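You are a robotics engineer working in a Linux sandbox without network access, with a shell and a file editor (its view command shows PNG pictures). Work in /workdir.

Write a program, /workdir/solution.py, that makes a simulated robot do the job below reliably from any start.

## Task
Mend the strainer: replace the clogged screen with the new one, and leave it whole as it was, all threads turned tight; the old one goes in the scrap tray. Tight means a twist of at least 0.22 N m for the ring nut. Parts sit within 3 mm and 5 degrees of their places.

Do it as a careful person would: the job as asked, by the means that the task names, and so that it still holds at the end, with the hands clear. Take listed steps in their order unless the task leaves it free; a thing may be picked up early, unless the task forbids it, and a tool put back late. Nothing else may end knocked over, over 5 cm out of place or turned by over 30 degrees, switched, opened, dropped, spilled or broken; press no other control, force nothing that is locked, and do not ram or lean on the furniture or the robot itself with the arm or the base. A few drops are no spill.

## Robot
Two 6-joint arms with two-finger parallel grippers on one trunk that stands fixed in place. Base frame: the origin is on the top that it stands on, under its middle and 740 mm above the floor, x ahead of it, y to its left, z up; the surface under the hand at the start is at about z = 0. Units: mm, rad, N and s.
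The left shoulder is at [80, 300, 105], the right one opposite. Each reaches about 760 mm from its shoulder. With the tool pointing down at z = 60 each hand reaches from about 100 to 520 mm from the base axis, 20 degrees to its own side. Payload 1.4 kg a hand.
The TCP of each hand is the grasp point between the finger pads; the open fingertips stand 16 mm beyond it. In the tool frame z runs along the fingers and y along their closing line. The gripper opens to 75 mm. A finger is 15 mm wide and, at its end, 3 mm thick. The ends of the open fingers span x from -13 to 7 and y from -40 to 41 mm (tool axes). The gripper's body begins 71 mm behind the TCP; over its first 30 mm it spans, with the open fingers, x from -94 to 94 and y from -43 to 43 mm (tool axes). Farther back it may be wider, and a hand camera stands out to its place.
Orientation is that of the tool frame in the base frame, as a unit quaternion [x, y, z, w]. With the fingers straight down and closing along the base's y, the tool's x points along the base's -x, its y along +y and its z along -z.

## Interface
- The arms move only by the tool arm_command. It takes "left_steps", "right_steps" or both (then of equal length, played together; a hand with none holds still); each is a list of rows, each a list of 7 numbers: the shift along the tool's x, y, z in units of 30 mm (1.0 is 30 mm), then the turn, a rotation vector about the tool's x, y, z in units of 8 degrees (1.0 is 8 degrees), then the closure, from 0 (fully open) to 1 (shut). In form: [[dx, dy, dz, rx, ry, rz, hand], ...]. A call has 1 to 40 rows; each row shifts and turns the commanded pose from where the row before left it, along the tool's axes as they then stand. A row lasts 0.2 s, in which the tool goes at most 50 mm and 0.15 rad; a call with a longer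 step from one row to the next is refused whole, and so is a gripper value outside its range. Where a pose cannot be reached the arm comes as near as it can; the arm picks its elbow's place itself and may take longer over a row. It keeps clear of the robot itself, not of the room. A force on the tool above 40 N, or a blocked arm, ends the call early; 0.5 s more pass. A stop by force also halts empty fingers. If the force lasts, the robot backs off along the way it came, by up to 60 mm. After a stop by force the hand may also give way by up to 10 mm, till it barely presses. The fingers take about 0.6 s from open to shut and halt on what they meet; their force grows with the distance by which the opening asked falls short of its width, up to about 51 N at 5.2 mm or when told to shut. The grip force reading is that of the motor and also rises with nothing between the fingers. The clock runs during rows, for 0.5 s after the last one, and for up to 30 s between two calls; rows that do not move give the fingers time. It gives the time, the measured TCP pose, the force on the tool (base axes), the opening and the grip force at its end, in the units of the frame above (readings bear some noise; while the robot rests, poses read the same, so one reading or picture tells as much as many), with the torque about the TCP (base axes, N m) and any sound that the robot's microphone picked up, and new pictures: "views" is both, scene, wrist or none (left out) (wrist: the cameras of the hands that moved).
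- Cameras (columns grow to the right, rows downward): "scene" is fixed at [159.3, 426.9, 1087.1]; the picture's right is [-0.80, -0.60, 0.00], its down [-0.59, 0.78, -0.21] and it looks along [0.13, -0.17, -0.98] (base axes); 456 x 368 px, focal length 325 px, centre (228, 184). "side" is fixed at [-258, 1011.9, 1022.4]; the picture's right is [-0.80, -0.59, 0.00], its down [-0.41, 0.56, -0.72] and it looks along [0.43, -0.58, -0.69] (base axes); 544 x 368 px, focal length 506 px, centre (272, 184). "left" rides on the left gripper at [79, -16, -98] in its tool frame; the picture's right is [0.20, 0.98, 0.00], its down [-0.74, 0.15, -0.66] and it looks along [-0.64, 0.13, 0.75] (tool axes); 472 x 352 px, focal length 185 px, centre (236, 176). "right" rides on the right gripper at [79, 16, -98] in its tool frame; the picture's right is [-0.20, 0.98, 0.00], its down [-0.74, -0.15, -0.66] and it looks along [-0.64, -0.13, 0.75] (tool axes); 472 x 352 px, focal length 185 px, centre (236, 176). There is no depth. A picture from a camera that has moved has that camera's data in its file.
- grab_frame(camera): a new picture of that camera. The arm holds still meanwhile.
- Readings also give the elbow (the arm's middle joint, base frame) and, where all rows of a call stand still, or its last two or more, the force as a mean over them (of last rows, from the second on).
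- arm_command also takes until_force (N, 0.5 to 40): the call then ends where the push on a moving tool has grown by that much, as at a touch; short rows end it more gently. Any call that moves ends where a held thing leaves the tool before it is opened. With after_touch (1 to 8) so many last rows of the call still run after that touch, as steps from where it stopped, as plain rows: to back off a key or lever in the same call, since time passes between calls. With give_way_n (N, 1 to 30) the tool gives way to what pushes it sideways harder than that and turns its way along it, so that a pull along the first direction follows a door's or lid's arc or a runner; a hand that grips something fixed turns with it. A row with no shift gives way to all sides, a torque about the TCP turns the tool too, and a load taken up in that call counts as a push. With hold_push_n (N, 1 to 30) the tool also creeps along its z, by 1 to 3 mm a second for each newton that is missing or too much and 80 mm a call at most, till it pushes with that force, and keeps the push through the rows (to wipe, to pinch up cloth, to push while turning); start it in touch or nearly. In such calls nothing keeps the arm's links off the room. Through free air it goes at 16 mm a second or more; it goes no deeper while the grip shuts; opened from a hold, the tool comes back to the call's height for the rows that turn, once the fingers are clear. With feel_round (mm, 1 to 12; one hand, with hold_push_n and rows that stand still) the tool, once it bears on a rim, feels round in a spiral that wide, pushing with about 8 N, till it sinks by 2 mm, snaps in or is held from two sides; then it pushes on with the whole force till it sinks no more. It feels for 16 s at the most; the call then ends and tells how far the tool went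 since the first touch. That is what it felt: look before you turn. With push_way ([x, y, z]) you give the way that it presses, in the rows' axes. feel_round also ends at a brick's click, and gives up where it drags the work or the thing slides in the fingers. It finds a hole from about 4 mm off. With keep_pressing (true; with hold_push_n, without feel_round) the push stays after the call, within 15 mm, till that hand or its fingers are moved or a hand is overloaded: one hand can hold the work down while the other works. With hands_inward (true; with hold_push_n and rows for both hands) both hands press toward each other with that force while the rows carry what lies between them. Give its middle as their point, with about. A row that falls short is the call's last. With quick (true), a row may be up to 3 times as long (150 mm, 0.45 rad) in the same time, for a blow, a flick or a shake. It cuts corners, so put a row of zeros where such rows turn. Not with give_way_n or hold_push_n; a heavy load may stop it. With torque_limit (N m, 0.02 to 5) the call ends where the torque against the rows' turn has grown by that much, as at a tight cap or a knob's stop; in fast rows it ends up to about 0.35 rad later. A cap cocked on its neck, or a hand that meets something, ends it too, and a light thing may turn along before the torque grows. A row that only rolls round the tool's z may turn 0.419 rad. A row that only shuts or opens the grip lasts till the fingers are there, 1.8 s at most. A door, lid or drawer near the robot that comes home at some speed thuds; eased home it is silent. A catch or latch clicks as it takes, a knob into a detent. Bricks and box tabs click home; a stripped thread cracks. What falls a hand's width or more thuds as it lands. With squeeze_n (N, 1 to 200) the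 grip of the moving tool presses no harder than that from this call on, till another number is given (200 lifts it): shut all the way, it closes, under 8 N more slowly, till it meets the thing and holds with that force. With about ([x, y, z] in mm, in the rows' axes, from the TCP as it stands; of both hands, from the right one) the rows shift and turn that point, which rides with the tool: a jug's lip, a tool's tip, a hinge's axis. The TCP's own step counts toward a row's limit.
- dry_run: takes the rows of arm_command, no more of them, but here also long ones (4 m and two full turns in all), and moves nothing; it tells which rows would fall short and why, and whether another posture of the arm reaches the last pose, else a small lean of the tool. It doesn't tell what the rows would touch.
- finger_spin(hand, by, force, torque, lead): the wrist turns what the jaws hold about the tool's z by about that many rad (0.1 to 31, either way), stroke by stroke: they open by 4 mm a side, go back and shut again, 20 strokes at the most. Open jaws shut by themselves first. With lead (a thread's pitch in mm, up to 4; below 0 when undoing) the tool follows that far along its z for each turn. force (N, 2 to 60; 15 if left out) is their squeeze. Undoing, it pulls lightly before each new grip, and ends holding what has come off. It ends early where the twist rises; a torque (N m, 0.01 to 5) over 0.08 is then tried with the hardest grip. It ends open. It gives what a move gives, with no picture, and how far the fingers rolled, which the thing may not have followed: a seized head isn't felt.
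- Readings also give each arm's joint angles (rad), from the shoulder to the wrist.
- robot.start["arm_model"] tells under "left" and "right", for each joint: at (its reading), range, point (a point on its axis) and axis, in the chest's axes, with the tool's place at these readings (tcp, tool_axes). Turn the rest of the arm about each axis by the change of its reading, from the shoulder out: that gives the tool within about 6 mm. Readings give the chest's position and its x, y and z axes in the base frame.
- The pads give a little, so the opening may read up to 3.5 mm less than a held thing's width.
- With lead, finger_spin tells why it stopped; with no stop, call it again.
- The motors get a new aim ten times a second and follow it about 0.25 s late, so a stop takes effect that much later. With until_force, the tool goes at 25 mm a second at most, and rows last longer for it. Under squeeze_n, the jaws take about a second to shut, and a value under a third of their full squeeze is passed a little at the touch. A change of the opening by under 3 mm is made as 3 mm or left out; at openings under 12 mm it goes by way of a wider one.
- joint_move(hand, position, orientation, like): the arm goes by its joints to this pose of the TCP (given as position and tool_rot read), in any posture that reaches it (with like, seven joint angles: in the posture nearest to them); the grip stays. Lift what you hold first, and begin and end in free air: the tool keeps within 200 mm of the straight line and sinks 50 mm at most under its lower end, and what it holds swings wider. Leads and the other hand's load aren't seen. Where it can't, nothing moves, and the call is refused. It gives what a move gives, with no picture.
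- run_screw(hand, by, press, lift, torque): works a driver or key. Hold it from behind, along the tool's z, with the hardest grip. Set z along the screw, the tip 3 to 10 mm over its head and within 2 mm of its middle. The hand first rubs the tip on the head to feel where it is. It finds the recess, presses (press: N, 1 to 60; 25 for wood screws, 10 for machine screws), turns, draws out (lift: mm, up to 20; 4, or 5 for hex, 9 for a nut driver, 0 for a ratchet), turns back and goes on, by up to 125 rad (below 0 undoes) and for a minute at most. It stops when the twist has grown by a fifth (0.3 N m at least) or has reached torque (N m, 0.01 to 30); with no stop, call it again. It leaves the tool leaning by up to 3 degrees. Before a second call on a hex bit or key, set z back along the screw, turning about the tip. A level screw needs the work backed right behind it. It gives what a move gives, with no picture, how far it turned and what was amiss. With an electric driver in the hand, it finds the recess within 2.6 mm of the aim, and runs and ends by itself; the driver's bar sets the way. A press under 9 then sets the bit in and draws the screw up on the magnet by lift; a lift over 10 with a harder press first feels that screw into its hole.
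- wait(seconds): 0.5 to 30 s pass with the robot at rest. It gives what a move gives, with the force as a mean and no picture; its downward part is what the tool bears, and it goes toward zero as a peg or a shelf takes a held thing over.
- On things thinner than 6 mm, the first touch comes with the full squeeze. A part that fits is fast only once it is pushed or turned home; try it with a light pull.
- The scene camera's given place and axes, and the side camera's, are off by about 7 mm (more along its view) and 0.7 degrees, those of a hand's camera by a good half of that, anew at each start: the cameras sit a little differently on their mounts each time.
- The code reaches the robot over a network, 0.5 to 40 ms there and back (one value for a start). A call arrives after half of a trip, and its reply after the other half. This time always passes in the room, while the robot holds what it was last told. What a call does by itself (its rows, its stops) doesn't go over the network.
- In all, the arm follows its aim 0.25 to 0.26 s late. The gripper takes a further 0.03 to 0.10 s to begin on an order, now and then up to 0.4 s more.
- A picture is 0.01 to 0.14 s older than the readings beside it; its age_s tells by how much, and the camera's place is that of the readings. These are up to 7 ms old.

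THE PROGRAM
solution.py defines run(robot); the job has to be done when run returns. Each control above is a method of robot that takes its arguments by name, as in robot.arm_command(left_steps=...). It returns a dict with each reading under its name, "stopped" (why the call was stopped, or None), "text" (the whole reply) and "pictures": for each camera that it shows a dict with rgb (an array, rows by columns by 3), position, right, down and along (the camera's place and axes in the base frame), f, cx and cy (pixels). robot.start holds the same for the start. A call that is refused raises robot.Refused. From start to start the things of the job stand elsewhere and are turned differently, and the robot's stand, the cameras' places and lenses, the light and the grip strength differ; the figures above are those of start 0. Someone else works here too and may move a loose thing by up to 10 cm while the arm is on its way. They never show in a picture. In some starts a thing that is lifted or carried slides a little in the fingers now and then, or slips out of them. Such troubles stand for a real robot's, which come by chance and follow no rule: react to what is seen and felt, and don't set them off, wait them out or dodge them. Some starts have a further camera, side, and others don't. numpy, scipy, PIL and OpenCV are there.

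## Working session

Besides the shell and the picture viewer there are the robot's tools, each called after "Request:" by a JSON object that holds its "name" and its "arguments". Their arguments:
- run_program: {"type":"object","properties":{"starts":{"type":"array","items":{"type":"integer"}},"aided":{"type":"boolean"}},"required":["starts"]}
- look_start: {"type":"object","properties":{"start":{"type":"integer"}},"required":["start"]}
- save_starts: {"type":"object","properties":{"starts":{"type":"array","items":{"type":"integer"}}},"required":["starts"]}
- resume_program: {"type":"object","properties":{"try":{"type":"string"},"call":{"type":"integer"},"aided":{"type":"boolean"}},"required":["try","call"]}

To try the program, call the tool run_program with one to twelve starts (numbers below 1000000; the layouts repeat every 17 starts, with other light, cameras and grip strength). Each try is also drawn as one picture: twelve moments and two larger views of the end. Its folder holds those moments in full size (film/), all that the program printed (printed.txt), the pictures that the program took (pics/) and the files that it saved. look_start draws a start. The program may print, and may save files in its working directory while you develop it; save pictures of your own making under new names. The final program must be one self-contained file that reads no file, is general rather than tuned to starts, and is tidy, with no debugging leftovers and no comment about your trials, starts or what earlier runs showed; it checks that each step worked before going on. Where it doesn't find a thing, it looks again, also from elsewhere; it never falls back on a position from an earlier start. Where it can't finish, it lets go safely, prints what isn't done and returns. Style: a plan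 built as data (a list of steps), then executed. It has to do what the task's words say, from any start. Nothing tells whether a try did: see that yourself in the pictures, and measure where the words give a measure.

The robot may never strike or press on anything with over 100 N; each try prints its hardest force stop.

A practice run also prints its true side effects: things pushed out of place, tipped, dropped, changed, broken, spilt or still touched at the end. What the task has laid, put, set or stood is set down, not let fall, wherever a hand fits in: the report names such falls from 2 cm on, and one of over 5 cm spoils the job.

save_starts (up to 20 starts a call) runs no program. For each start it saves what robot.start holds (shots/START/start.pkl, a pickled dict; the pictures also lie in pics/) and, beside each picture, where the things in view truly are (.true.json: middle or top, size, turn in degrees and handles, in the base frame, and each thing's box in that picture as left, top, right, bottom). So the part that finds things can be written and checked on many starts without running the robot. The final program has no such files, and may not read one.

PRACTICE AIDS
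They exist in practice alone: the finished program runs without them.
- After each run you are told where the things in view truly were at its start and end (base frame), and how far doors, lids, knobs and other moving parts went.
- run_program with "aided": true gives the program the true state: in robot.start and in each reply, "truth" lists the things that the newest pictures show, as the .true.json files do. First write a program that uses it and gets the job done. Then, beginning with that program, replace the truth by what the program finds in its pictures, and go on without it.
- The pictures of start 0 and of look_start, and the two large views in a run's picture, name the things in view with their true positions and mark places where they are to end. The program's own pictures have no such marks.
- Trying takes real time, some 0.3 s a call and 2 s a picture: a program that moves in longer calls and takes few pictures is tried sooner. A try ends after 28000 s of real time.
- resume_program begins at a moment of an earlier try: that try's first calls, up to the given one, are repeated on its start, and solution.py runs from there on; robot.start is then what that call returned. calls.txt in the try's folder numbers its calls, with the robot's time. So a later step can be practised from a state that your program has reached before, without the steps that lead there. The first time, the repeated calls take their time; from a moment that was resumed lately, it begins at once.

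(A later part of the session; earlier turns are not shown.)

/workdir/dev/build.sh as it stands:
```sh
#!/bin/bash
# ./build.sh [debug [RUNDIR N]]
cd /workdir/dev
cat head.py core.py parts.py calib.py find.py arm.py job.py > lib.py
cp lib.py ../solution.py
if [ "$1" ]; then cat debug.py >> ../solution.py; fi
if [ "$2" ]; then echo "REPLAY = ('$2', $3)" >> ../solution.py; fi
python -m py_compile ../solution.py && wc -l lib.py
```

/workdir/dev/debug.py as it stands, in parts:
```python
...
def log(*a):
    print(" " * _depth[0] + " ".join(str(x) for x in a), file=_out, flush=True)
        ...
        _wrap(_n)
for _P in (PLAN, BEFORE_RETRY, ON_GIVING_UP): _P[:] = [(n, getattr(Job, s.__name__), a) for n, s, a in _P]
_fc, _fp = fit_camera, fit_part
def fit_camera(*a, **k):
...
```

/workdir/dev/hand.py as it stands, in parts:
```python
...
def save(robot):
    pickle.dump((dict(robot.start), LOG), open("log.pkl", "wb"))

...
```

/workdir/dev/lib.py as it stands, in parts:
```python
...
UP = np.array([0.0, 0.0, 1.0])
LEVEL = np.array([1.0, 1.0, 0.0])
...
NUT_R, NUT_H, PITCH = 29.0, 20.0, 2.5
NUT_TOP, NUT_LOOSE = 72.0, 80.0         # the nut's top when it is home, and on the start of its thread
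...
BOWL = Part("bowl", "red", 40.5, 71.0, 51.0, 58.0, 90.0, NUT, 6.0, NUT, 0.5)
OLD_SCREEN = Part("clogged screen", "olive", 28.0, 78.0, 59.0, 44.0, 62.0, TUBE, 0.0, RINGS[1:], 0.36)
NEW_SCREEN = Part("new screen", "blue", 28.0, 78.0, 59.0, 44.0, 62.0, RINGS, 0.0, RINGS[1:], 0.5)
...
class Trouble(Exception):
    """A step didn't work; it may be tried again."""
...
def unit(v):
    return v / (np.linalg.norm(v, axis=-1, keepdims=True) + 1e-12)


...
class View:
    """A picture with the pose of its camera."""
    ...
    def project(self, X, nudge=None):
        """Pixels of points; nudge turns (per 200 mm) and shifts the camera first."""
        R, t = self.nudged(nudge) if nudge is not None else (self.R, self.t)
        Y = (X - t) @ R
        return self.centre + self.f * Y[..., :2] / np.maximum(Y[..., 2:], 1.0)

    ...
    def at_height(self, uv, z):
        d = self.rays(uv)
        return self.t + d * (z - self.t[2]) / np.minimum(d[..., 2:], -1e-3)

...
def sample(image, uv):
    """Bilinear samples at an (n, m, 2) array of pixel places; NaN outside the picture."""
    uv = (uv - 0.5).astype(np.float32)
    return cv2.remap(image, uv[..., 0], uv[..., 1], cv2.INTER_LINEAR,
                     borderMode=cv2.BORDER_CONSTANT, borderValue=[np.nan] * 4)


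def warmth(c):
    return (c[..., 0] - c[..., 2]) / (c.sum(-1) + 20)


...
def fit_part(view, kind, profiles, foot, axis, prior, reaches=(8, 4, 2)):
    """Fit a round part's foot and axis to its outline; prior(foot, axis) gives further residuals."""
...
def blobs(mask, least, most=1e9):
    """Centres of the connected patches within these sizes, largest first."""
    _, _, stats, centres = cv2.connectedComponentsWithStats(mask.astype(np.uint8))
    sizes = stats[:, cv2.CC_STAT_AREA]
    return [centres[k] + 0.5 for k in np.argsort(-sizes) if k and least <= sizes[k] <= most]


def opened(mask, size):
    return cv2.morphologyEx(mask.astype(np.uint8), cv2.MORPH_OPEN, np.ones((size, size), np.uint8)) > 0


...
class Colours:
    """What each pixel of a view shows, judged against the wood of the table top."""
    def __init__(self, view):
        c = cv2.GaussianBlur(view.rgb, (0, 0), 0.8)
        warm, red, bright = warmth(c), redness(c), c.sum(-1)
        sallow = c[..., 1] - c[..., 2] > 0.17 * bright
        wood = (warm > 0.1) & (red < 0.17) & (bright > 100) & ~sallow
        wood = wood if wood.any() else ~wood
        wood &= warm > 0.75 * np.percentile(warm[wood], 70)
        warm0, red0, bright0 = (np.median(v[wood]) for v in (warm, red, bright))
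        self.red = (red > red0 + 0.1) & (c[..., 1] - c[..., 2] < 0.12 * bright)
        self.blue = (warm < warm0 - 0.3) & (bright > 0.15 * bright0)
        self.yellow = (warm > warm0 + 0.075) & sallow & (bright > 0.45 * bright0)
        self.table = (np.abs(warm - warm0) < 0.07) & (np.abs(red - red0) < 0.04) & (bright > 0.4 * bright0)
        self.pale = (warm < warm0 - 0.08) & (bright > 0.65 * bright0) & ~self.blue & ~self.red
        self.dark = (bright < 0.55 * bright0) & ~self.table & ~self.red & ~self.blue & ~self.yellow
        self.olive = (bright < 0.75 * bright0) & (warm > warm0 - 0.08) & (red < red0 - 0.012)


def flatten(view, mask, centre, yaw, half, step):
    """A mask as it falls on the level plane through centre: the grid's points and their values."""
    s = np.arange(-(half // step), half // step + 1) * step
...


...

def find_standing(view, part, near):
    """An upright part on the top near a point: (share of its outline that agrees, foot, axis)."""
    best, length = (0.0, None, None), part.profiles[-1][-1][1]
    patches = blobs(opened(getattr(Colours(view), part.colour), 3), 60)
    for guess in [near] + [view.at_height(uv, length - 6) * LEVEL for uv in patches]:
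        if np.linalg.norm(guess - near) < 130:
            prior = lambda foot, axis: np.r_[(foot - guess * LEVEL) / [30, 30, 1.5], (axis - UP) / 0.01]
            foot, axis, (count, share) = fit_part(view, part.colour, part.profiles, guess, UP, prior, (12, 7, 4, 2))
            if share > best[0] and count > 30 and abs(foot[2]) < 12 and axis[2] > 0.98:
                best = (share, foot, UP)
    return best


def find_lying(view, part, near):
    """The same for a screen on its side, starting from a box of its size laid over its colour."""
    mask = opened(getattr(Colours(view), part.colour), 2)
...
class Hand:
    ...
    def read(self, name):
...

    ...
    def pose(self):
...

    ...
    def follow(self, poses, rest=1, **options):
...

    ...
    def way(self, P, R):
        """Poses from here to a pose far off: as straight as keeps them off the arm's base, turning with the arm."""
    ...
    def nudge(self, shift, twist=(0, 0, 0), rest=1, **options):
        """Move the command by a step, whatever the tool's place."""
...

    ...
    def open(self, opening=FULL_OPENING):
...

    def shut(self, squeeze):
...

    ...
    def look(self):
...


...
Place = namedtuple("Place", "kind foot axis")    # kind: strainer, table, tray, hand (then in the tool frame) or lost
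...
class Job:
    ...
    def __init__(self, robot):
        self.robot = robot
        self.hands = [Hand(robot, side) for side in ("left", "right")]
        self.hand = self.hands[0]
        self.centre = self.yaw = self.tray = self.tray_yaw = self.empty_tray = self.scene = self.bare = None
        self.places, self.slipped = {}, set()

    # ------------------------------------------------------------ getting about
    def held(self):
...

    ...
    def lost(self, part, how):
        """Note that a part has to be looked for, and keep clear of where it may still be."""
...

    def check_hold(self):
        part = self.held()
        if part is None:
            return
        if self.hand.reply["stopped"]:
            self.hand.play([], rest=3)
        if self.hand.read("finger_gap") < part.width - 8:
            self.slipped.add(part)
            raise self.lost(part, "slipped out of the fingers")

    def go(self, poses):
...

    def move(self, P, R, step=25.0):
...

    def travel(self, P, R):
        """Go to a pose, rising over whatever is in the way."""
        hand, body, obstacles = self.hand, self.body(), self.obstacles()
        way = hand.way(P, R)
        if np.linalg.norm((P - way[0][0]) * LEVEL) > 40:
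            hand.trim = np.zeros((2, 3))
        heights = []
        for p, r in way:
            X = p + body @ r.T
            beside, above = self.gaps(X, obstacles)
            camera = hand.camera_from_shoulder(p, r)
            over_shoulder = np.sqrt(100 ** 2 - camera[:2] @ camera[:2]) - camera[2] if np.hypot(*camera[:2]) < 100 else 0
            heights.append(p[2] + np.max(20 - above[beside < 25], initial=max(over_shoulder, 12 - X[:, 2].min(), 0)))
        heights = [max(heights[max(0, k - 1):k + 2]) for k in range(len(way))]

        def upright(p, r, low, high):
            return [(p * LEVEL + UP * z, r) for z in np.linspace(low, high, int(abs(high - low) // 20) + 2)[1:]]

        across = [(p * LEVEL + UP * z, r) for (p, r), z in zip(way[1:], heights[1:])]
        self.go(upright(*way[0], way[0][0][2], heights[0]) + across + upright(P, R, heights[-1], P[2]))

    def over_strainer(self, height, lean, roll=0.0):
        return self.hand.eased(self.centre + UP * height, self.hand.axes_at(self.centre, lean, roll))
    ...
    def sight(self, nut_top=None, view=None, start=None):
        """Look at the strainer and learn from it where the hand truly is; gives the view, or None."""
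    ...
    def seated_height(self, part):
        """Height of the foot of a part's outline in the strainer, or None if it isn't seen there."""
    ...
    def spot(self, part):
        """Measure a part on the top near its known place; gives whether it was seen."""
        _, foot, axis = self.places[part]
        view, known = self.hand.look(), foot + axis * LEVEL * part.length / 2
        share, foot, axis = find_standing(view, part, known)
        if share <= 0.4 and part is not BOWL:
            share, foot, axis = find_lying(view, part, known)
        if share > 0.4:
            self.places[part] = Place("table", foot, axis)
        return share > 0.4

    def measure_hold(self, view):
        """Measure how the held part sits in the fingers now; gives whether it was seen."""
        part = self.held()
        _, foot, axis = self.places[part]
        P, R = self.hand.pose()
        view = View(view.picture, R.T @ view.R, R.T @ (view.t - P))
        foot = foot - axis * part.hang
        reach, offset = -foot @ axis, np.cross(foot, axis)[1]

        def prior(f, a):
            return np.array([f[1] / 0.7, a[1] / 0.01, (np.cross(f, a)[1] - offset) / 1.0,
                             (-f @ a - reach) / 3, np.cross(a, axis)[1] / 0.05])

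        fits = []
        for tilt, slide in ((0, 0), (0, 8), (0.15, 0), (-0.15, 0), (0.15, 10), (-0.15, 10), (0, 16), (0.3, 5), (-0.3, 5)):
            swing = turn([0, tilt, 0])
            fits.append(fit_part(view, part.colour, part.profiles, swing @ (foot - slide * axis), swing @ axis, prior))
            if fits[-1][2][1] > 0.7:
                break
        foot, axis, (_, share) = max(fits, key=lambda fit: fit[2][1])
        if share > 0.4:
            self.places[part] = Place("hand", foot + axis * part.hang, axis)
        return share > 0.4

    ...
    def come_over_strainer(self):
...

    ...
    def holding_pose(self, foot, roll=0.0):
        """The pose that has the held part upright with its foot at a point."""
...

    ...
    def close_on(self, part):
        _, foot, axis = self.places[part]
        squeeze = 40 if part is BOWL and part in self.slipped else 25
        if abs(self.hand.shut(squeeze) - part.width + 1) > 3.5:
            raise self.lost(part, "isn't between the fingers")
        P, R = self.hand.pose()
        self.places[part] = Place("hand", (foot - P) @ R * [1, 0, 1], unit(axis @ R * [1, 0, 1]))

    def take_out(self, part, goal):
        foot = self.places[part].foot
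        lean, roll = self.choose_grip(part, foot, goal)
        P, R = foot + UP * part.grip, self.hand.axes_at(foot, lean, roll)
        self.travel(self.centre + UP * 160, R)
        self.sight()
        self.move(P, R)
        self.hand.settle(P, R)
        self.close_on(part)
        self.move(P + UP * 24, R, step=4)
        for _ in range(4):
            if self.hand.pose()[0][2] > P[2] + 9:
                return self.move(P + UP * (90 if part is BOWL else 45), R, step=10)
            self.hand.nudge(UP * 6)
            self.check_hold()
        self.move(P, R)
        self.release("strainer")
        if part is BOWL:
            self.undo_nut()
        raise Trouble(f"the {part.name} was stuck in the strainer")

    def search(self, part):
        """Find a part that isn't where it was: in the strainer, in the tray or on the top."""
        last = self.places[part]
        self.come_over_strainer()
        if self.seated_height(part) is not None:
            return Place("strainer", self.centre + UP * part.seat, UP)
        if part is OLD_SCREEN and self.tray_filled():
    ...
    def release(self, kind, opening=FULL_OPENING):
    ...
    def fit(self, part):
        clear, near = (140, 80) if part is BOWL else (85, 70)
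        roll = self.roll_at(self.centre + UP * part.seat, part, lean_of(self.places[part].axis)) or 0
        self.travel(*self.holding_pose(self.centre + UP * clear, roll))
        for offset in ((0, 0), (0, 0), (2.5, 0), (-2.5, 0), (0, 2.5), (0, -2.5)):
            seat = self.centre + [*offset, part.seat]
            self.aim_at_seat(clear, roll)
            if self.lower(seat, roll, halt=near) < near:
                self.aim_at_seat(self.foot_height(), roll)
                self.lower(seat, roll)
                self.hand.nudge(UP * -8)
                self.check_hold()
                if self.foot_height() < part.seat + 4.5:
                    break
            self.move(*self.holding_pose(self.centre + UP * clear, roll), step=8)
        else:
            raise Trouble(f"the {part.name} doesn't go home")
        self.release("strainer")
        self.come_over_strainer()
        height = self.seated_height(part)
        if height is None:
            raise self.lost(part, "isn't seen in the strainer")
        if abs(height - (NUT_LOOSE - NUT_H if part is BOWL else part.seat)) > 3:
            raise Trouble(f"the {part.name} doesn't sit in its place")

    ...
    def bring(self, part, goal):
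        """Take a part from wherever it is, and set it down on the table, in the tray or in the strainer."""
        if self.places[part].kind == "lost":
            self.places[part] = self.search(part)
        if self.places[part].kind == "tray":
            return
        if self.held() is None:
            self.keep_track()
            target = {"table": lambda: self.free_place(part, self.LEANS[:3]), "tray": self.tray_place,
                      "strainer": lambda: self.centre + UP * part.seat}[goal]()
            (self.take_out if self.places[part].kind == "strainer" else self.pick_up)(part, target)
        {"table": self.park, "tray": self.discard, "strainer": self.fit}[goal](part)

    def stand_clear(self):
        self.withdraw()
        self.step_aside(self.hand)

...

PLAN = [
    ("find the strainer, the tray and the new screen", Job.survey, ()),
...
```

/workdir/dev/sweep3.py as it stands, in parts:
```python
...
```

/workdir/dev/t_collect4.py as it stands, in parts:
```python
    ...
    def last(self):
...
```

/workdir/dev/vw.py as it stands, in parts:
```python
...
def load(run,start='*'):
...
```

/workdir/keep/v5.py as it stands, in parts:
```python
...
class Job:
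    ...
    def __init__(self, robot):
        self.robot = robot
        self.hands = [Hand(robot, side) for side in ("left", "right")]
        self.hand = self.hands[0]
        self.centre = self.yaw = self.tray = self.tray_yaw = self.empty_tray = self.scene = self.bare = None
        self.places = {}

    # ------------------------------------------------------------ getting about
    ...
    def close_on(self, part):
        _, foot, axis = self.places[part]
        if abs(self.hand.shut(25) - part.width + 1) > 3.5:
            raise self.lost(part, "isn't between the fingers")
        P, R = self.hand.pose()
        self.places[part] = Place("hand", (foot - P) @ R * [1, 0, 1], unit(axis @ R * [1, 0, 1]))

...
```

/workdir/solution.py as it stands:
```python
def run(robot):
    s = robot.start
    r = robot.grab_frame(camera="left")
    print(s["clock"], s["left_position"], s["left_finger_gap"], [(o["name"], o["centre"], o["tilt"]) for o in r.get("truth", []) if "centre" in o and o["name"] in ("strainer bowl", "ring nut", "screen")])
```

```bash
cd /workdir/dev; cat > t_in.py <<'E'
import pickle,numpy as np
from lib import *
from PIL import Image
D=[r for r in pickle.load(open('c4.pkl','rb')) if r['what']=='seat' and r['part']=='bowl']
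pos,neg,crops=[],[],[]
for r in D:
    v=View(r['pic'],r['R'],r['t']); C=Colours(v)
    a=np.linspace(0,2*np.pi,24,endpoint=False)
    X=r['centre']+np.stack([np.c_[11*np.cos(a),11*np.sin(a),0*a+z] for z in (116,120,122)])
    uv=v.project(X); b=np.nan_to_num(sample(C.blue.astype(np.float32),uv)).mean()
    w=np.nanmedian(warmth(sample(v.rgb,uv)))
    c=cv2.GaussianBlur(v.rgb,(0,0),.8); w0=np.median(warmth(c)[C.table])
    (pos if r['kinds']['new screen']=='strainer' else neg).append((b,w-w0,w))
    if r['kinds']['new screen']=='strainer' and len(crops)<64 and len(pos)%3==1:
        u=v.project(r['centre']+UP*105).astype(int); im=r['pic']['rgb'][max(u[1]-50,0):u[1]+50,u[0]-40:u[0]+40]; crops.append(cv2.resize(im,(120,150)))
for n,x in (('with',pos),('without',neg)):
    x=np.array(x); print(n,len(x)); print(np.percentile(x,[0,5,50,95,100],axis=0).round(2).T)
Image.fromarray(np.vstack([np.hstack(crops[k:k+9]) for k in (0,9)])).save('/tmp/a.png')
E
python t_in.py
```

```text
with 108
[[ 0.    0.    0.    0.    0.  ]
 [-0.21 -0.21 -0.19 -0.18 -0.18]
 [-0.07 -0.06 -0.02  0.01  0.03]]
without 37
[[ 0.    0.    0.    0.    0.  ]
 [-0.07 -0.07 -0.07 -0.06 -0.06]
 [ 0.06  0.07  0.1   0.13  0.15]]
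```

View /tmp/a.png

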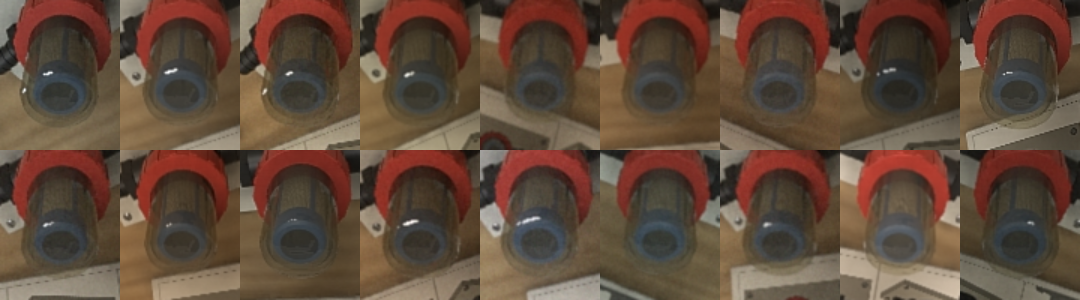

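```bash
cd /workdir/dev; cat > t_in2.py <<'E'
import pickle,numpy as np,json
from lib import *
from PIL import Image
def bluish(v):
    C=Colours(v); c=cv2.GaussianBlur(v.rgb,(0,0),.8); w=warmth(c); return w<np.median(w[C.table])-0.15
D=[r for r in pickle.load(open('c4.pkl','rb')) if r['what']=='seat' and r['part']=='bowl']
pos,neg=[],[]
for r in D:
    v=View(r['pic'],r['R'],r['t']); m=bluish(v)
    x=[flatten(v,m,r['centre']+UP*122+d,0,12,2)[1].mean() for d in ([0,0,0],[3,0,0],[-3,0,0],[0,3,0],[0,-3,0])]
    (pos if r['kinds']['new screen']=='strainer' else neg).append((x[0],min(x),max(x)))
for n,x in (('with',pos),('without',neg)):
    x=np.array(x); print(n,len(x)); print(np.percentile(x,[0,5,50,95,100],axis=0).round(2).T)
ims=[]
for f in ('494','496','561'):
    j=json.load(open('/workdir/runs/043_start85/pics/%s_left.json'%f)); rgb=np.array(Image.open('/workdir/runs/043_start85/pics/%s_left.png'%f).convert('RGB'))
    class V: pass
    v=V(); v.rgb=rgb.astype(np.float32); m=bluish(v); o=rgb.copy(); o[m]=(o[m]*0.5+[0,127,0]).astype(np.uint8); ims.append(o[:220,100:400])
Image.fromarray(np.hstack(ims)).save('/tmp/a.png')
E
python t_in2.py
```

```text
with 108
[[0.32 0.35 0.42 0.54 0.57]
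 [0.23 0.26 0.33 0.45 0.47]
 [0.36 0.4  0.47 0.58 0.6 ]]
without 37
[[0.   0.   0.   0.   0.  ]
 [0.   0.   0.   0.   0.  ]
 [0.   0.   0.   0.01 0.02]]
```

View /tmp/a.png

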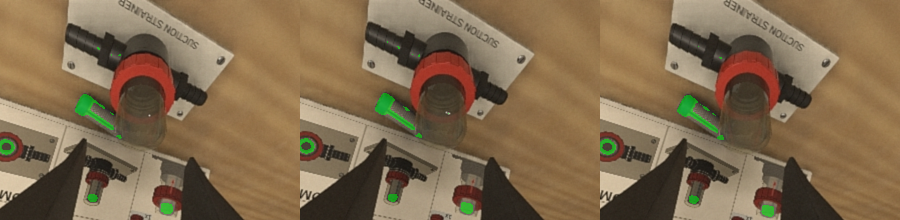

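```bash
cd /workdir/dev; cp job.py job_v6.txt; python - <<'E'
def edit(f, pairs):
    s=open(f).read()
    for old,new in pairs:
        assert s.count(old)==1, (s.count(old), old)
        s=s.replace(old,new)
    open(f,'w').write(s)

edit('find.py', [
('''        self.blue = (warm < warm0 - 0.3) & (bright > 0.15 * bright0)
''','''        self.blue = (warm < warm0 - 0.3) & (bright > 0.15 * bright0)
        self.bluish = warm < warm0 - 0.15
'''),
('''    """An upright part on the top near a point: (share of its outline that agrees, foot, axis)."""
    best, length = (0.0, None, None), part.profiles[-1][-1][1]
    patches = blobs(opened(getattr(Colours(view), part.colour), 3), 60)
    for guess in [near] + [view.at_height(uv, length - 6) * LEVEL for uv in patches]:
        if np.linalg.norm(guess - near) < 130:
            prior = lambda foot, axis: np.r_[(foot - guess * LEVEL) / [30, 30, 1.5], (axis - UP) / 0.01]
            foot, axis, (count, share) = fit_part(view, part.colour, part.profiles, guess, UP, prior, (12, 7, 4, 2))
            if share > best[0] and count > 30 and abs(foot[2]) < 12 and axis[2] > 0.98:
                best = (share, foot, UP)
    return best
''','''    """An upright part on the top near a point: (share of its outline that agrees, foot, axis).

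    play widens the fit for a part that stands cocked, as on the edge of the plate.
    """
    best, length = (0.0, None, None), part.profiles[-1][-1][1]
    patches = blobs(opened(getattr(Colours(view), part.colour), 3), 60)
    for guess in [near] + [view.at_height(uv, length - 6) * LEVEL for uv in patches]:
        if np.linalg.norm(guess - near) < 130:
            prior = lambda foot, axis: np.r_[(foot - guess * LEVEL) / [30, 30, 1.5 * play], (axis - UP) / (0.01 * play)]
            foot, axis, (count, share) = fit_part(view, part.colour, part.profiles, guess, UP, prior, (12, 7, 4, 2))
            if share > best[0] and count > 30 and abs(foot[2]) < 11 + play and axis[2] > 0.985 - 0.005 * play:
                best = (share, foot + axis * LEVEL * part.grip / 2, UP)
    return best
'''),
('def find_standing(view, part, near):','def find_standing(view, part, near, play=1):'),
])

edit('job.py', [
('        self.places, self.slipped = {}, set()\n','        self.places = {}\n'),
('            self.slipped.add(part)\n',''),
('''        squeeze = 40 if part is BOWL and part in self.slipped else 25
        if abs(self.hand.shut(squeeze) - part.width + 1) > 3.5:
''','''        if abs(self.hand.shut(25) - part.width + 1) > 3.5:
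'''),
('''    def travel(self, P, R):
        """Go to a pose, rising over whatever is in the way."""
''','''    def travel(self, P, R, short=0.0):
        """Go to a pose, or stop so far short of it, rising over whatever is in the way."""
'''),
('''        across = [(p * LEVEL + UP * z, r) for (p, r), z in zip(way[1:], heights[1:])]
        self.go(upright(*way[0], way[0][0][2], heights[0]) + across + upright(P, R, heights[-1], P[2]))
''','''        across = [(p * LEVEL + UP * z, r) for (p, r), z in zip(way[1:], heights[1:])]
        onward = [(p, r) for p, r in across + upright(P, R, heights[-1], P[2]) if np.linalg.norm((P - p) * LEVEL) >= short]
        self.go(upright(*way[0], way[0][0][2], heights[0]) + onward)
'''),
('''        share, foot, axis = find_standing(view, part, known)
        if share <= 0.4 and part is not BOWL:
            share, foot, axis = find_lying(view, part, known)
''','''        share, foot, axis = find_standing(view, part, known)
        if share <= 0.4:
            share, foot, axis = find_standing(view, part, known, play=8) if part is BOWL else find_lying(view, part, known)
'''),
('''(0, 16), (0.3, 5), (-0.3, 5)):''','''(0, 16), (0, 24), (0.3, 5), (-0.3, 5)):'''),
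('''            if self.hand.pose()[0][2] > P[2] + 9:
                return self.move(P + UP * (90 if part is BOWL else 45), R, step=10)
''','''            if self.hand.pose()[0][2] > P[2] + 9:
                self.move(P + UP * (90 if part is BOWL else 45), R, step=10)
                if part is BOWL:
                    self.measure_hold(self.hand.look())
                return
'''),
('''        self.travel(*self.holding_pose(self.centre + UP * clear, roll))
        for offset in''','''        self.travel(*self.holding_pose(self.centre + UP * clear, roll), short=55)
        if self.measure_hold(self.hand.look()) and np.linalg.norm(self.places[part].foot) > part.grip + 10:
            raise Trouble(f"the {part.name} has slid down in the fingers")
        self.travel(*self.holding_pose(self.centre + UP * clear, roll))
        for offset in'''),
('''        self.release("strainer")
        self.come_over_strainer()
        height = self.seated_height(part)
        if height is None:
            raise self.lost(part, "isn't seen in the strainer")
        if abs(height - (NUT_LOOSE - NUT_H if part is BOWL else part.seat)) > 3:
            raise Trouble(f"the {part.name} doesn't sit in its place")
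''','''        self.release("strainer")
        if not self.sits(part):
            raise Trouble(f"the {part.name} doesn't sit in its place")

    def sits(self, part):
        self.come_over_strainer()
        height = self.seated_height(part)
        if height is None:
            raise self.lost(part, "isn't seen in the strainer")
        return abs(height - (NUT_LOOSE - NUT_H if part is BOWL else part.seat)) < 3
'''),
('''        if self.places[part].kind == "tray":
            return
''','''        if self.places[part].kind == goal and (goal != "strainer" or self.sits(part)):
            return
'''),
('''    def stand_clear(self):
''','''    def check_screen(self):
        view = self.sight() or self.hand.look()
        _, crown = flatten(view, Colours(view).bluish, self.centre + UP * (NEW_SCREEN.seat + NEW_SCREEN.length), 0, 12, 2)
        if crown.mean() < 0.12:
            raise Trouble("the new screen doesn't show through the bowl")

    def stand_clear(self):
'''),
])
s=open('job.py').read()
s=s[:s.index('PLAN = [')]+'''# redo: the earlier steps to go through again before a step is tried anew
Step = namedtuple("Step", "name action arguments redo", defaults=((), ()))

BOWL_OFF = Step("set the bowl and its nut aside", Job.bring, (BOWL, "table"))
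SCREEN_IN = Step("fit the new screen", Job.bring, (NEW_SCREEN, "strainer"))
BOWL_ON = Step("put the bowl and its nut back", Job.bring, (BOWL, "strainer"), redo=(BOWL_OFF, SCREEN_IN))
HAND_AWAY = Step("take the hand away", Job.stand_clear)
PLAN = [
    Step("find the strainer, the tray and the new screen", Job.survey),
    Step("measure the arm against the strainer", Job.calibrate),
    Step("undo the ring nut", Job.undo_nut),
    BOWL_OFF,
    Step("put the clogged screen in the scrap tray", Job.bring, (OLD_SCREEN, "tray")),
    SCREEN_IN,
    BOWL_ON,
    Step("see that the new screen is under the bowl", Job.check_screen, redo=(BOWL_OFF, SCREEN_IN, BOWL_ON)),
    Step("turn the ring nut tight", Job.tighten_nut),
    HAND_AWAY,
]
BEFORE_RETRY = [Step("set down what is held", Job.empty_hand), Step("lift the hand clear", Job.get_free)]
ON_GIVING_UP = [Step("let go", Job.let_go), HAND_AWAY]
ATTEMPTS = 6


def attempt(job, step):
    """Run one step; gives whether it worked."""
    try:
        step.action(job, *step.arguments)
    except (Trouble, np.linalg.LinAlgError, job.robot.Refused) as trouble:
        print(f"{step.name}: {trouble}")
        return False
    return True


def persist(job, step):
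    """Try a step until it works; gives None, or else the step that failed last."""
    steps = [step]
    for _ in range(ATTEMPTS):
        failed = next((s for s in steps if not attempt(job, s)), None)
        if failed is None:
            break
        for remedy in BEFORE_RETRY:
            attempt(job, remedy)
        steps = [*step.redo, step]
    return failed


def run(robot):
    job = Job(robot)
    for index, step in enumerate(PLAN):
        failed = persist(job, step)
        if failed is not None:
            for remedy in ON_GIVING_UP:
                attempt(job, remedy)
            print("Not done:", "; ".join(s.name for s in dict.fromkeys([failed, *PLAN[index:-1]])))
            return
    print("The strainer is mended.")
'''
open('job.py','w').write(s)
edit('debug.py', [('''for _P in (PLAN, BEFORE_RETRY, ON_GIVING_UP): _P[:] = [(n, getattr(Job, s.__name__), a) for n, s, a in _P]
''','''def _re(s): return s._replace(action=getattr(Job, s.action.__name__), redo=tuple(map(_re, s.redo)))
for _P in (PLAN, BEFORE_RETRY, ON_GIVING_UP): _P[:] = map(_re, _P)
''')])
E
./build.sh debug; awk 'length>132' lib.py; python sweep3.py 2 0 25 2>&1 | tail -5
```

```text
1514 lib.py
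    for (C,yaw,T,S),side,fail,notes in Pool(2).imap(one,L):
                                       ~~~~~~~~~~~~^^^^^^^
    raise value
ValueError: too many values to unpack (expected 3)
```

```bash
cd /workdir/dev; grep -n "PLAN\|travel\|Job\.\|J\." sweep.py sweep3.py | cut -c1-220
```

```text
sweep.py:61:        def grip_nut(self,sq): self.robot.width=57; self.n+=1; Job.grip_nut(self,sq)
sweep.py:62:        def nut_lifts(self): self.top=NUT_LOOSE; self.n=0; return Job.nut_lifts(self)
sweep.py:68:            r=Job.stroke(self,top,rise,a,b,**o); return None
sweep.py:69:        def undo_nut(self): self.top=76; Job.undo_nut(self)
sweep.py:70:        def close_on(self,part): self.robot.width=part.width-1; Job.close_on(self,part)
sweep.py:71:        def bring(self,part,goal): self.target=part; self.robot.step='%s>%s'%(part.name,goal); Job.bring(self,part,goal); self.target=None
sweep.py:74:        def foot_height(self): return max(Job.foot_height(self),0)
sweep.py:80:    for name,step,a in PLAN:
```

```bash
cd /workdir/dev; sed -i 's/for name,step,a in PLAN: */for name,step,a,_ in [s for s in PLAN if s.action is not Job.check_screen]:/' sweep.py; sed -n 48,60p sweep.py | cut -c1-200; sed -n 80,90p sweep.py | cut -c1-200; time python sweep3.py 2 0 25 2>&1 | tail -4 | cut -c1-200
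cat > x16.py <<'E'

_plain = _run
LAYOUTS = {0:(351,609),1:(258,465),2:(285,219),3:(365,133),4:(246,191),5:(228,156),6:(302,438),7:(265,469),8:(375,291),9:(101,146),10:(225,97),11:(178,168),12:(235,153),13:(216,383),14:(281,480),15:(151,190),16:(343,569)}
def _slide(part, kind, dz, tilt=0):
    f = Job.close_on; done = []
    def close_on(self, p):
        if p is part and self.places[p].kind == kind and not done:
            done.append(1); log("** FAULT slide")
            P, R = self.hand.pose(); _, foot, axis = self.places[p]
            self.hand.nudge(UP * dz, R[:, 1] * tilt); self.hand.shut(25); self.hand.nudge(UP * 6)
            self.places[p] = Place("hand", (foot - P) @ R * [1, 0, 1], unit(axis @ R * [1, 0, 1]))
        else: f(self, p)
    Job.close_on = close_on
def _drop_back(share):
    f, done = Job.travel, []
    def travel(self, P, R, short=0.0):
        if self.held() is not BOWL or done or not short: return f(self, P, R, short)
        done.append(1)
        H, robot = self.hand, self.hand.robot
        def dropping(poses):
            k = max(1, int(share * len(poses))); log("** FAULT drop", k, len(poses))
            class Fake:
                Refused = robot.Refused
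                def arm_command(_, left_steps, **o):
                    return robot.arm_command(left_steps=[r[:6] + [1.0 if i < k else 0.0] for i, r in enumerate(left_steps)], **o)
            H.robot = Fake(); H.follow(poses[:k + 1], 3); H.robot = robot; H.closure = 0.0
            H.nudge(UP * 25); H.shut(25); self.check_hold()
        self.go = dropping
        try: f(self, P, R, short)
        finally: del self.go
    Job.travel = travel
def _unseen():
    f, done = flatten, []
    def g(view, mask, centre, yaw, half, step):
        X, v = f(view, mask, centre, yaw, half, step)
        if half == 12 and not done: done.append(1); log("** FAULT unseen", v.mean()); v = v * 0
        return X, v
    globals()["flatten"] = g
def _run(robot):
    c = {o["name"]: o["centre"] for o in robot.start["truth"] if "centre" in o}["screen"]
    s = min(LAYOUTS, key=lambda k: np.hypot(LAYOUTS[k][0] - c[0], LAYOUTS[k][1] - c[1]))
    FAULTS[s](); _plain(robot)
FAULTS = {0: lambda: _slide(BOWL, "table", 20), 1: lambda: _slide(BOWL, "strainer", 18), 6: lambda: _slide(NEW_SCREEN, "table", 18),
          5: lambda: _slide(BOWL, "table", 9), 7: _unseen, 11: lambda: _slide(BOWL, "strainer", 20, 0.1),
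          2: lambda: _drop_back(0.55), 3: lambda: _drop_back(0.4), 4: lambda: _drop_back(0.7), 8: lambda: _drop_back(0.5), 9: lambda: _drop_back(0.3), 10: lambda: _drop_back(0.6),
          12: lambda: _drop_back(0.45), 13: lambda: _drop_back(0.5), 14: lambda: _drop_back(0.6), 15: lambda: _drop_back(0.35), 16: lambda: _drop_back(0.8)}
E
./build.sh debug; cat x16.py >> ../solution.py
```

```text
            v=View(pic); u=np.stack(np.meshgrid(np.arange(400),np.arange(400)),-1)+.5; X=v.at_height(u,0)
            box=lambda c,h:(np.abs((X-c)@turn(UP*yaw))[...,:2]<h).all(-1)
            self.scene,self.bare=v,(X[...,0]>-40)&(X[...,0]<C[0]+170)&(np.abs(X[...,1]-C[1]+100)<560)&~box(C,PLATE[:2]+8)&~box(T,TRAY[:2]+8)&(np.linalg.norm(X-S,axis=-1)>25)&(np.linalg.norm(X,axis=-1)
            return v
        def patches(self,v,part): return [S] if part is NEW_SCREEN else []
        def keep_track(self): pass
        def sight(self,*a):
            self.hand.calibration.views.append(0); return View.__new__(View)
        def first_sight(self): return self.sight()
        def seated_height(self,part): return self.top-NUT_H if part is BOWL else part.seat
        def spot(self,part,*a): return True
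        def measure_hold(self,view): return True
        def tray_filled(self): self.step_aside(self.hand); return True
    for name,step,a,_ in [s for s in PLAN if s.action is not Job.check_screen]:
        rob.step=step.__name__
        try: getattr(job,step.__name__)(*a)
        except Trouble as e: fail='%s: %s'%(rob.step,e); break
    return layout,job.hand.side,fail,list(dict.fromkeys(rob.notes))
def layouts(n,seed,wide):
    rng=np.random.default_rng(seed); out=[]
    while len(out)<n:
        C=np.array([rng.choice([150,200,250,300,350,400,450] if wide else [200,250,300,350]),rng.choice(np.arange(-100,451,50) if wide else np.arange(50,351,50)),0.])
        r=np.linalg.norm(np.abs(C)-[60,300,0])
        if not 135<r<460 or np.linalg.norm(C)<200: continue
failed 0 of 34
1514 lib.py
real	0m47.652s
user	1m32.233s
sys	0m0.757s
```

Request:
{"name": "run_program", "arguments": {"starts": [0,1,6,5,7,11,2,3,4,8,9,10], "aided": true}}

```text
start 0: the program ran to its end; ended at 435 s after 285 calls; force stops 1, the hardest at 40 N; side effects: none; picture: runs/047_start0/film.png
truly, at the start (base frame, mm): screen middle [351.0, 609.0, 39.0], turned 78.0 degrees; strainer bowl middle [300.0, 350.0, 93.0], turned -90.0 degrees; ring nut middle [300.0, 350.0, 62.0], turned -90.0 degrees; clogged screen middle [300.0, 350.0, 83.0], turned -90.0 degrees; scrap tray top [300.0, 80.0, 4.0], turned -90.0 degrees; leaflet middle [524.0, 349.0, 133.0], turned -89.0 degrees; scrap tray middle [300.0, 80.0, 20.0], turned -90.0 degrees
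truly, at the end (base frame, mm): screen middle [300.0, 350.0, 83.0], turned 43.0 degrees; strainer bowl middle [300.0, 351.0, 93.0], turned -89.0 degrees; ring nut middle [300.0, 350.0, 62.0], turned -81.0 degrees; clogged screen middle [304.0, 79.0, 43.0], turned -143.0 degrees; scrap tray top [300.0, 80.0, 4.0], turned -90.0 degrees
put the bowl and its nut back: the bowl has slid down in the fingers
The strainer is mended.

start 1: the program ran to its end; ended at 406 s after 256 calls; force stops 0; side effects: none; picture: runs/047_start1/film.png
truly, at the start (base frame, mm): screen middle [258.0, 465.0, 39.0], turned -41.0 degrees; strainer bowl middle [300.0, 350.0, 93.0], turned -90.0 degrees; ring nut middle [300.0, 350.0, 62.0], turned -90.0 degrees; clogged screen middle [300.0, 350.0, 83.0], turned -90.0 degrees; scrap tray top [300.0, 80.0, 4.0], turned -90.0 degrees; leaflet middle [572.0, 245.0, 133.0], turned -81.0 degrees; scrap tray middle [300.0, 80.0, 20.0], turned -90.0 degrees
truly, at the end (base frame, mm): screen middle [301.0, 350.0, 83.0], turned -117.0 degrees; strainer bowl middle [300.0, 350.0, 93.0], turned -91.0 degrees; ring nut middle [300.0, 350.0, 62.0], turned -89.0 degrees; clogged screen middle [304.0, 83.0, 43.0], turned -146.0 degrees; scrap tray top [300.0, 80.0, 4.0], turned -90.0 degrees
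The strainer is mended.

start 6: the program ran to its end; ended at 465 s after 302 calls; force stops 0; side effects: none; picture: runs/047_start6/film.png
truly, at the start (base frame, mm): screen middle [302.0, 438.0, 39.0], turned 49.0 degrees; strainer bowl middle [250.0, 300.0, 93.0], turned -90.0 degrees; ring nut middle [250.0, 300.0, 62.0], turned -90.0 degrees; clogged screen middle [250.0, 300.0, 83.0], turned -90.0 degrees; scrap tray top [250.0, 30.0, 4.0], turned -90.0 degrees; leaflet middle [482.0, 403.0, 133.0], turned -101.0 degrees; scrap tray middle [250.0, 30.0, 20.0], turned -90.0 degrees
truly, at the end (base frame, mm): screen middle [251.0, 300.0, 83.0], turned 30.0 degrees; strainer bowl middle [250.0, 300.0, 93.0], turned -93.0 degrees; ring nut middle [250.0, 300.0, 62.0], turned -86.0 degrees; clogged screen middle [248.0, 30.0, 43.0], turned -137.0 degrees; scrap tray top [250.0, 30.0, 4.0], turned -90.0 degrees
fit the new screen: the new screen has slid down in the fingers
The strainer is mended.

start 5: the program ran to its end; ended at 415 s after 248 calls; force stops 0; side effects: none; picture: runs/047_start5/film.png
truly, at the start (base frame, mm): screen middle [228.0, 156.0, 39.0], turned 127.0 degrees; strainer bowl middle [350.0, 50.0, 93.0], turned -90.0 degrees; ring nut middle [350.0, 50.0, 62.0], turned -90.0 degrees; clogged screen middle [350.0, 50.0, 83.0], turned -90.0 degrees; scrap tray top [350.0, -220.0, 4.0], turned -90.0 degrees; scrap tray middle [350.0, -220.0, 20.0], turned -90.0 degrees; leaflet middle [578.0, 77.0, 133.0], turned -82.0 degrees
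truly, at the end (base frame, mm): screen middle [350.0, 50.0, 83.0], turned 125.0 degrees; strainer bowl middle [350.0, 50.0, 93.0], turned -89.0 degrees; ring nut middle [350.0, 50.0, 62.0], turned -85.0 degrees; clogged screen middle [334.0, -175.0, 43.0], turned -110.0 degrees; scrap tray top [350.0, -220.0, 4.0], turned -90.0 degrees
The strainer is mended.

start 7: the program ran to its end; ended at 481 s after 316 calls; force stops 0; side effects: none; picture: runs/047_start7/film.png
truly, at the start (base frame, mm): screen middle [265.0, 469.0, 39.0], turned -157.0 degrees; strainer bowl middle [300.0, 200.0, 93.0], turned -90.0 degrees; ring nut middle [300.0, 200.0, 62.0], turned -90.0 degrees; clogged screen middle [300.0, 200.0, 83.0], turned -90.0 degrees; scrap tray top [300.0, -70.0, 4.0], turned -90.0 degrees; leaflet middle [582.0, 228.0, 133.0], turned -92.0 degrees; scrap tray middle [300.0, -70.0, 20.0], turned -90.0 degrees
truly, at the end (base frame, mm): screen middle [300.0, 200.0, 83.0], turned 140.0 degrees; strainer bowl middle [300.0, 200.0, 93.0], turned -91.0 degrees; ring nut middle [300.0, 200.0, 62.0], turned -82.0 degrees; clogged screen middle [279.0, -23.0, 43.0], turned -122.0 degrees; scrap tray top [300.0, -70.0, 4.0], turned -90.0 degrees
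see that the new screen is under the bowl: the new screen doesn't show through the bowl
The strainer is mended.

start 11: the program ran to its end; ended at 412 s after 250 calls; force stops 0; side effects: none; picture: runs/047_start11/film.png
truly, at the start (base frame, mm): screen middle [178.0, 168.0, 39.0], turned 115.0 degrees; strainer bowl middle [350.0, 50.0, 93.0], turned -90.0 degrees; ring nut middle [350.0, 50.0, 62.0], turned -90.0 degrees; clogged screen middle [350.0, 50.0, 83.0], turned -90.0 degrees; scrap tray top [350.0, -220.0, 4.0], turned -90.0 degrees; scrap tray middle [350.0, -220.0, 20.0], turned -90.0 degrees; leaflet middle [568.0, -38.0, 133.0], turned -102.0 degrees
truly, at the end (base frame, mm): screen middle [350.0, 50.0, 83.0], turned 123.0 degrees; strainer bowl middle [350.0, 50.0, 93.0], turned -89.0 degrees; ring nut middle [350.0, 50.0, 62.0], turned -83.0 degrees; clogged screen middle [337.0, -179.0, 43.0], turned -108.0 degrees; scrap tray top [350.0, -220.0, 4.0], turned -90.0 degrees; scrap tray middle [350.0, -220.0, 20.0], turned -90.0 degrees
The strainer is mended.

start 2: the program ran to its end; ended at 445 s after 270 calls; force stops 0; side effects: none; picture: runs/047_start2/film.png
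truly, at the start (base frame, mm): screen middle [285.0, 219.0, 39.0], turned -17.0 degrees; strainer bowl middle [250.0, 50.0, 93.0], turned -90.0 degrees; ring nut middle [250.0, 50.0, 62.0], turned -90.0 degrees; clogged screen middle [250.0, 50.0, 83.0], turned -90.0 degrees; scrap tray top [250.0, -220.0, 4.0], turned -90.0 degrees; scrap tray middle [250.0, -220.0, 20.0], turned -90.0 degrees; leaflet middle [554.0, 55.0, 133.0], turned -94.0 degrees
truly, at the end (base frame, mm): screen middle [250.0, 50.0, 83.0], turned -49.0 degrees; strainer bowl middle [250.0, 50.0, 93.0], turned -96.0 degrees; ring nut middle [250.0, 50.0, 62.0], turned -74.0 degrees; clogged screen middle [232.0, -175.0, 43.0], turned -107.0 degrees; scrap tray top [250.0, -220.0, 4.0], turned -90.0 degrees; scrap tray middle [250.0, -220.0, 20.0], turned -90.0 degrees
put the bowl and its nut back: the bowl slipped out of the fingers
The strainer is mended.

start 3: the program ran to its end; ended at 450 s after 275 calls; force stops 0; side effects: none; picture: runs/047_start3/film.png
truly, at the start (base frame, mm): screen middle [365.0, 133.0, 39.0], turned 100.0 degrees; strainer bowl middle [300.0, 100.0, 93.0], turned -90.0 degrees; ring nut middle [300.0, 100.0, 62.0], turned -90.0 degrees; clogged screen middle [300.0, 100.0, 83.0], turned -90.0 degrees; scrap tray top [300.0, -170.0, 4.0], turned -90.0 degrees; scrap tray middle [300.0, -170.0, 20.0], turned -90.0 degrees; leaflet middle [551.0, 41.0, 133.0], turned -88.0 degrees
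truly, at the end (base frame, mm): screen middle [299.0, 100.0, 83.0], turned 67.0 degrees; strainer bowl middle [300.0, 100.0, 93.0], turned -93.0 degrees; ring nut middle [300.0, 100.0, 62.0], turned -76.0 degrees; clogged screen middle [288.0, -127.0, 43.0], turned -112.0 degrees; scrap tray top [300.0, -170.0, 4.0], turned -90.0 degrees
put the bowl and its nut back: the bowl slipped out of the fingers
The strainer is mended.

start 4: the program ran to its end; ended at 465 s after 276 calls; force stops 0; side effects: none; picture: runs/047_start4/film.png
truly, at the start (base frame, mm): screen middle [246.0, 191.0, 39.0], turned -163.0 degrees; strainer bowl middle [250.0, 50.0, 93.0], turned -90.0 degrees; ring nut middle [250.0, 50.0, 62.0], turned -90.0 degrees; clogged screen middle [250.0, 50.0, 83.0], turned -90.0 degrees; scrap tray top [250.0, -220.0, 4.0], turned -90.0 degrees; scrap tray middle [250.0, -220.0, 20.0], turned -90.0 degrees; leaflet middle [479.0, -21.0, 133.0], turned -99.0 degrees
truly, at the end (base frame, mm): screen middle [250.0, 50.0, 83.0], turned -163.0 degrees; strainer bowl middle [250.0, 50.0, 93.0], turned -113.0 degrees; ring nut middle [250.0, 50.0, 62.0], turned -100.0 degrees; clogged screen middle [232.0, -181.0, 43.0], turned -107.0 degrees; scrap tray top [250.0, -220.0, 4.0], turned -90.0 degrees; scrap tray middle [250.0, -220.0, 20.0], turned -90.0 degrees
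put the bowl and its nut back: the bowl slipped out of the fingers
The strainer is mended.

start 8: the program ran to its end; ended at 457 s after 276 calls; force stops 0; side effects: none; picture: runs/047_start8/film.png
truly, at the start (base frame, mm): screen middle [375.0, 291.0, 39.0], turned -64.0 degrees; strainer bowl middle [354.0, 71.0, 93.0], turned -135.0 degrees; ring nut middle [354.0, 71.0, 62.0], turned -135.0 degrees; clogged screen middle [354.0, 71.0, 83.0], turned -135.0 degrees; scrap tray top [163.0, -120.0, 4.0], turned -135.0 degrees; scrap tray middle [163.0, -120.0, 20.0], turned -135.0 degrees; leaflet middle [507.0, -135.0, 133.0], turned -148.0 degrees
truly, at the end (base frame, mm): screen middle [353.0, 71.0, 83.0], turned -102.0 degrees; strainer bowl middle [354.0, 71.0, 93.0], turned -128.0 degrees; ring nut middle [354.0, 71.0, 62.0], turned -129.0 degrees; clogged screen middle [165.0, -97.0, 43.0], turned -173.0 degrees; scrap tray top [163.0, -120.0, 4.0], turned -135.0 degrees; scrap tray middle [163.0, -120.0, 20.0], turned -135.0 degrees
put the bowl and its nut back: the bowl slipped out of the fingers
The strainer is mended.

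start 9: the program ran to its end; ended at 458 s after 282 calls; force stops 0; side effects: none; picture: runs/047_start9/film.png
truly, at the start (base frame, mm): screen middle [101.0, 146.0, 39.0], turned -59.0 degrees; strainer bowl middle [300.0, 100.0, 93.0], turned -90.0 degrees; ring nut middle [300.0, 100.0, 62.0], turned -90.0 degrees; clogged screen middle [300.0, 100.0, 83.0], turned -90.0 degrees; scrap tray top [300.0, -170.0, 4.0], turned -90.0 degrees; scrap tray middle [300.0, -170.0, 20.0], turned -90.0 degrees; leaflet middle [526.0, 62.0, 133.0], turned -91.0 degrees
truly, at the end (base frame, mm): screen middle [300.0, 100.0, 83.0], turned -71.0 degrees; strainer bowl middle [300.0, 100.0, 93.0], turned -103.0 degrees; ring nut middle [300.0, 100.0, 62.0], turned -88.0 degrees; clogged screen middle [283.0, -130.0, 43.0], turned -113.0 degrees; scrap tray top [300.0, -170.0, 4.0], turned -90.0 degrees
put the bowl and its nut back: the bowl slipped out of the fingers
The strainer is mended.

start 10: the program ran to its end; ended at 452 s after 276 calls; force stops 0; side effects: none; picture: runs/047_start10/film.png
truly, at the start (base frame, mm): screen middle [225.0, 97.0, 39.0], turned 178.0 degrees; strainer bowl middle [350.0, 150.0, 93.0], turned -90.0 degrees; ring nut middle [350.0, 150.0, 62.0], turned -90.0 degrees; clogged screen middle [350.0, 150.0, 83.0], turned -90.0 degrees; scrap tray top [350.0, -120.0, 4.0], turned -90.0 degrees; leaflet middle [535.0, 266.0, 133.0], turned -78.0 degrees; scrap tray middle [350.0, -120.0, 20.0], turned -90.0 degrees
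truly, at the end (base frame, mm): screen middle [351.0, 150.0, 83.0], turned -158.0 degrees; strainer bowl middle [350.0, 150.0, 93.0], turned -67.0 degrees; ring nut middle [350.0, 150.0, 62.0], turned -56.0 degrees; clogged screen middle [330.0, -75.0, 43.0], turned -116.0 degrees; scrap tray top [350.0, -120.0, 4.0], turned -90.0 degrees
put the bowl and its nut back: the bowl slipped out of the fingers
The strainer is mended.
```

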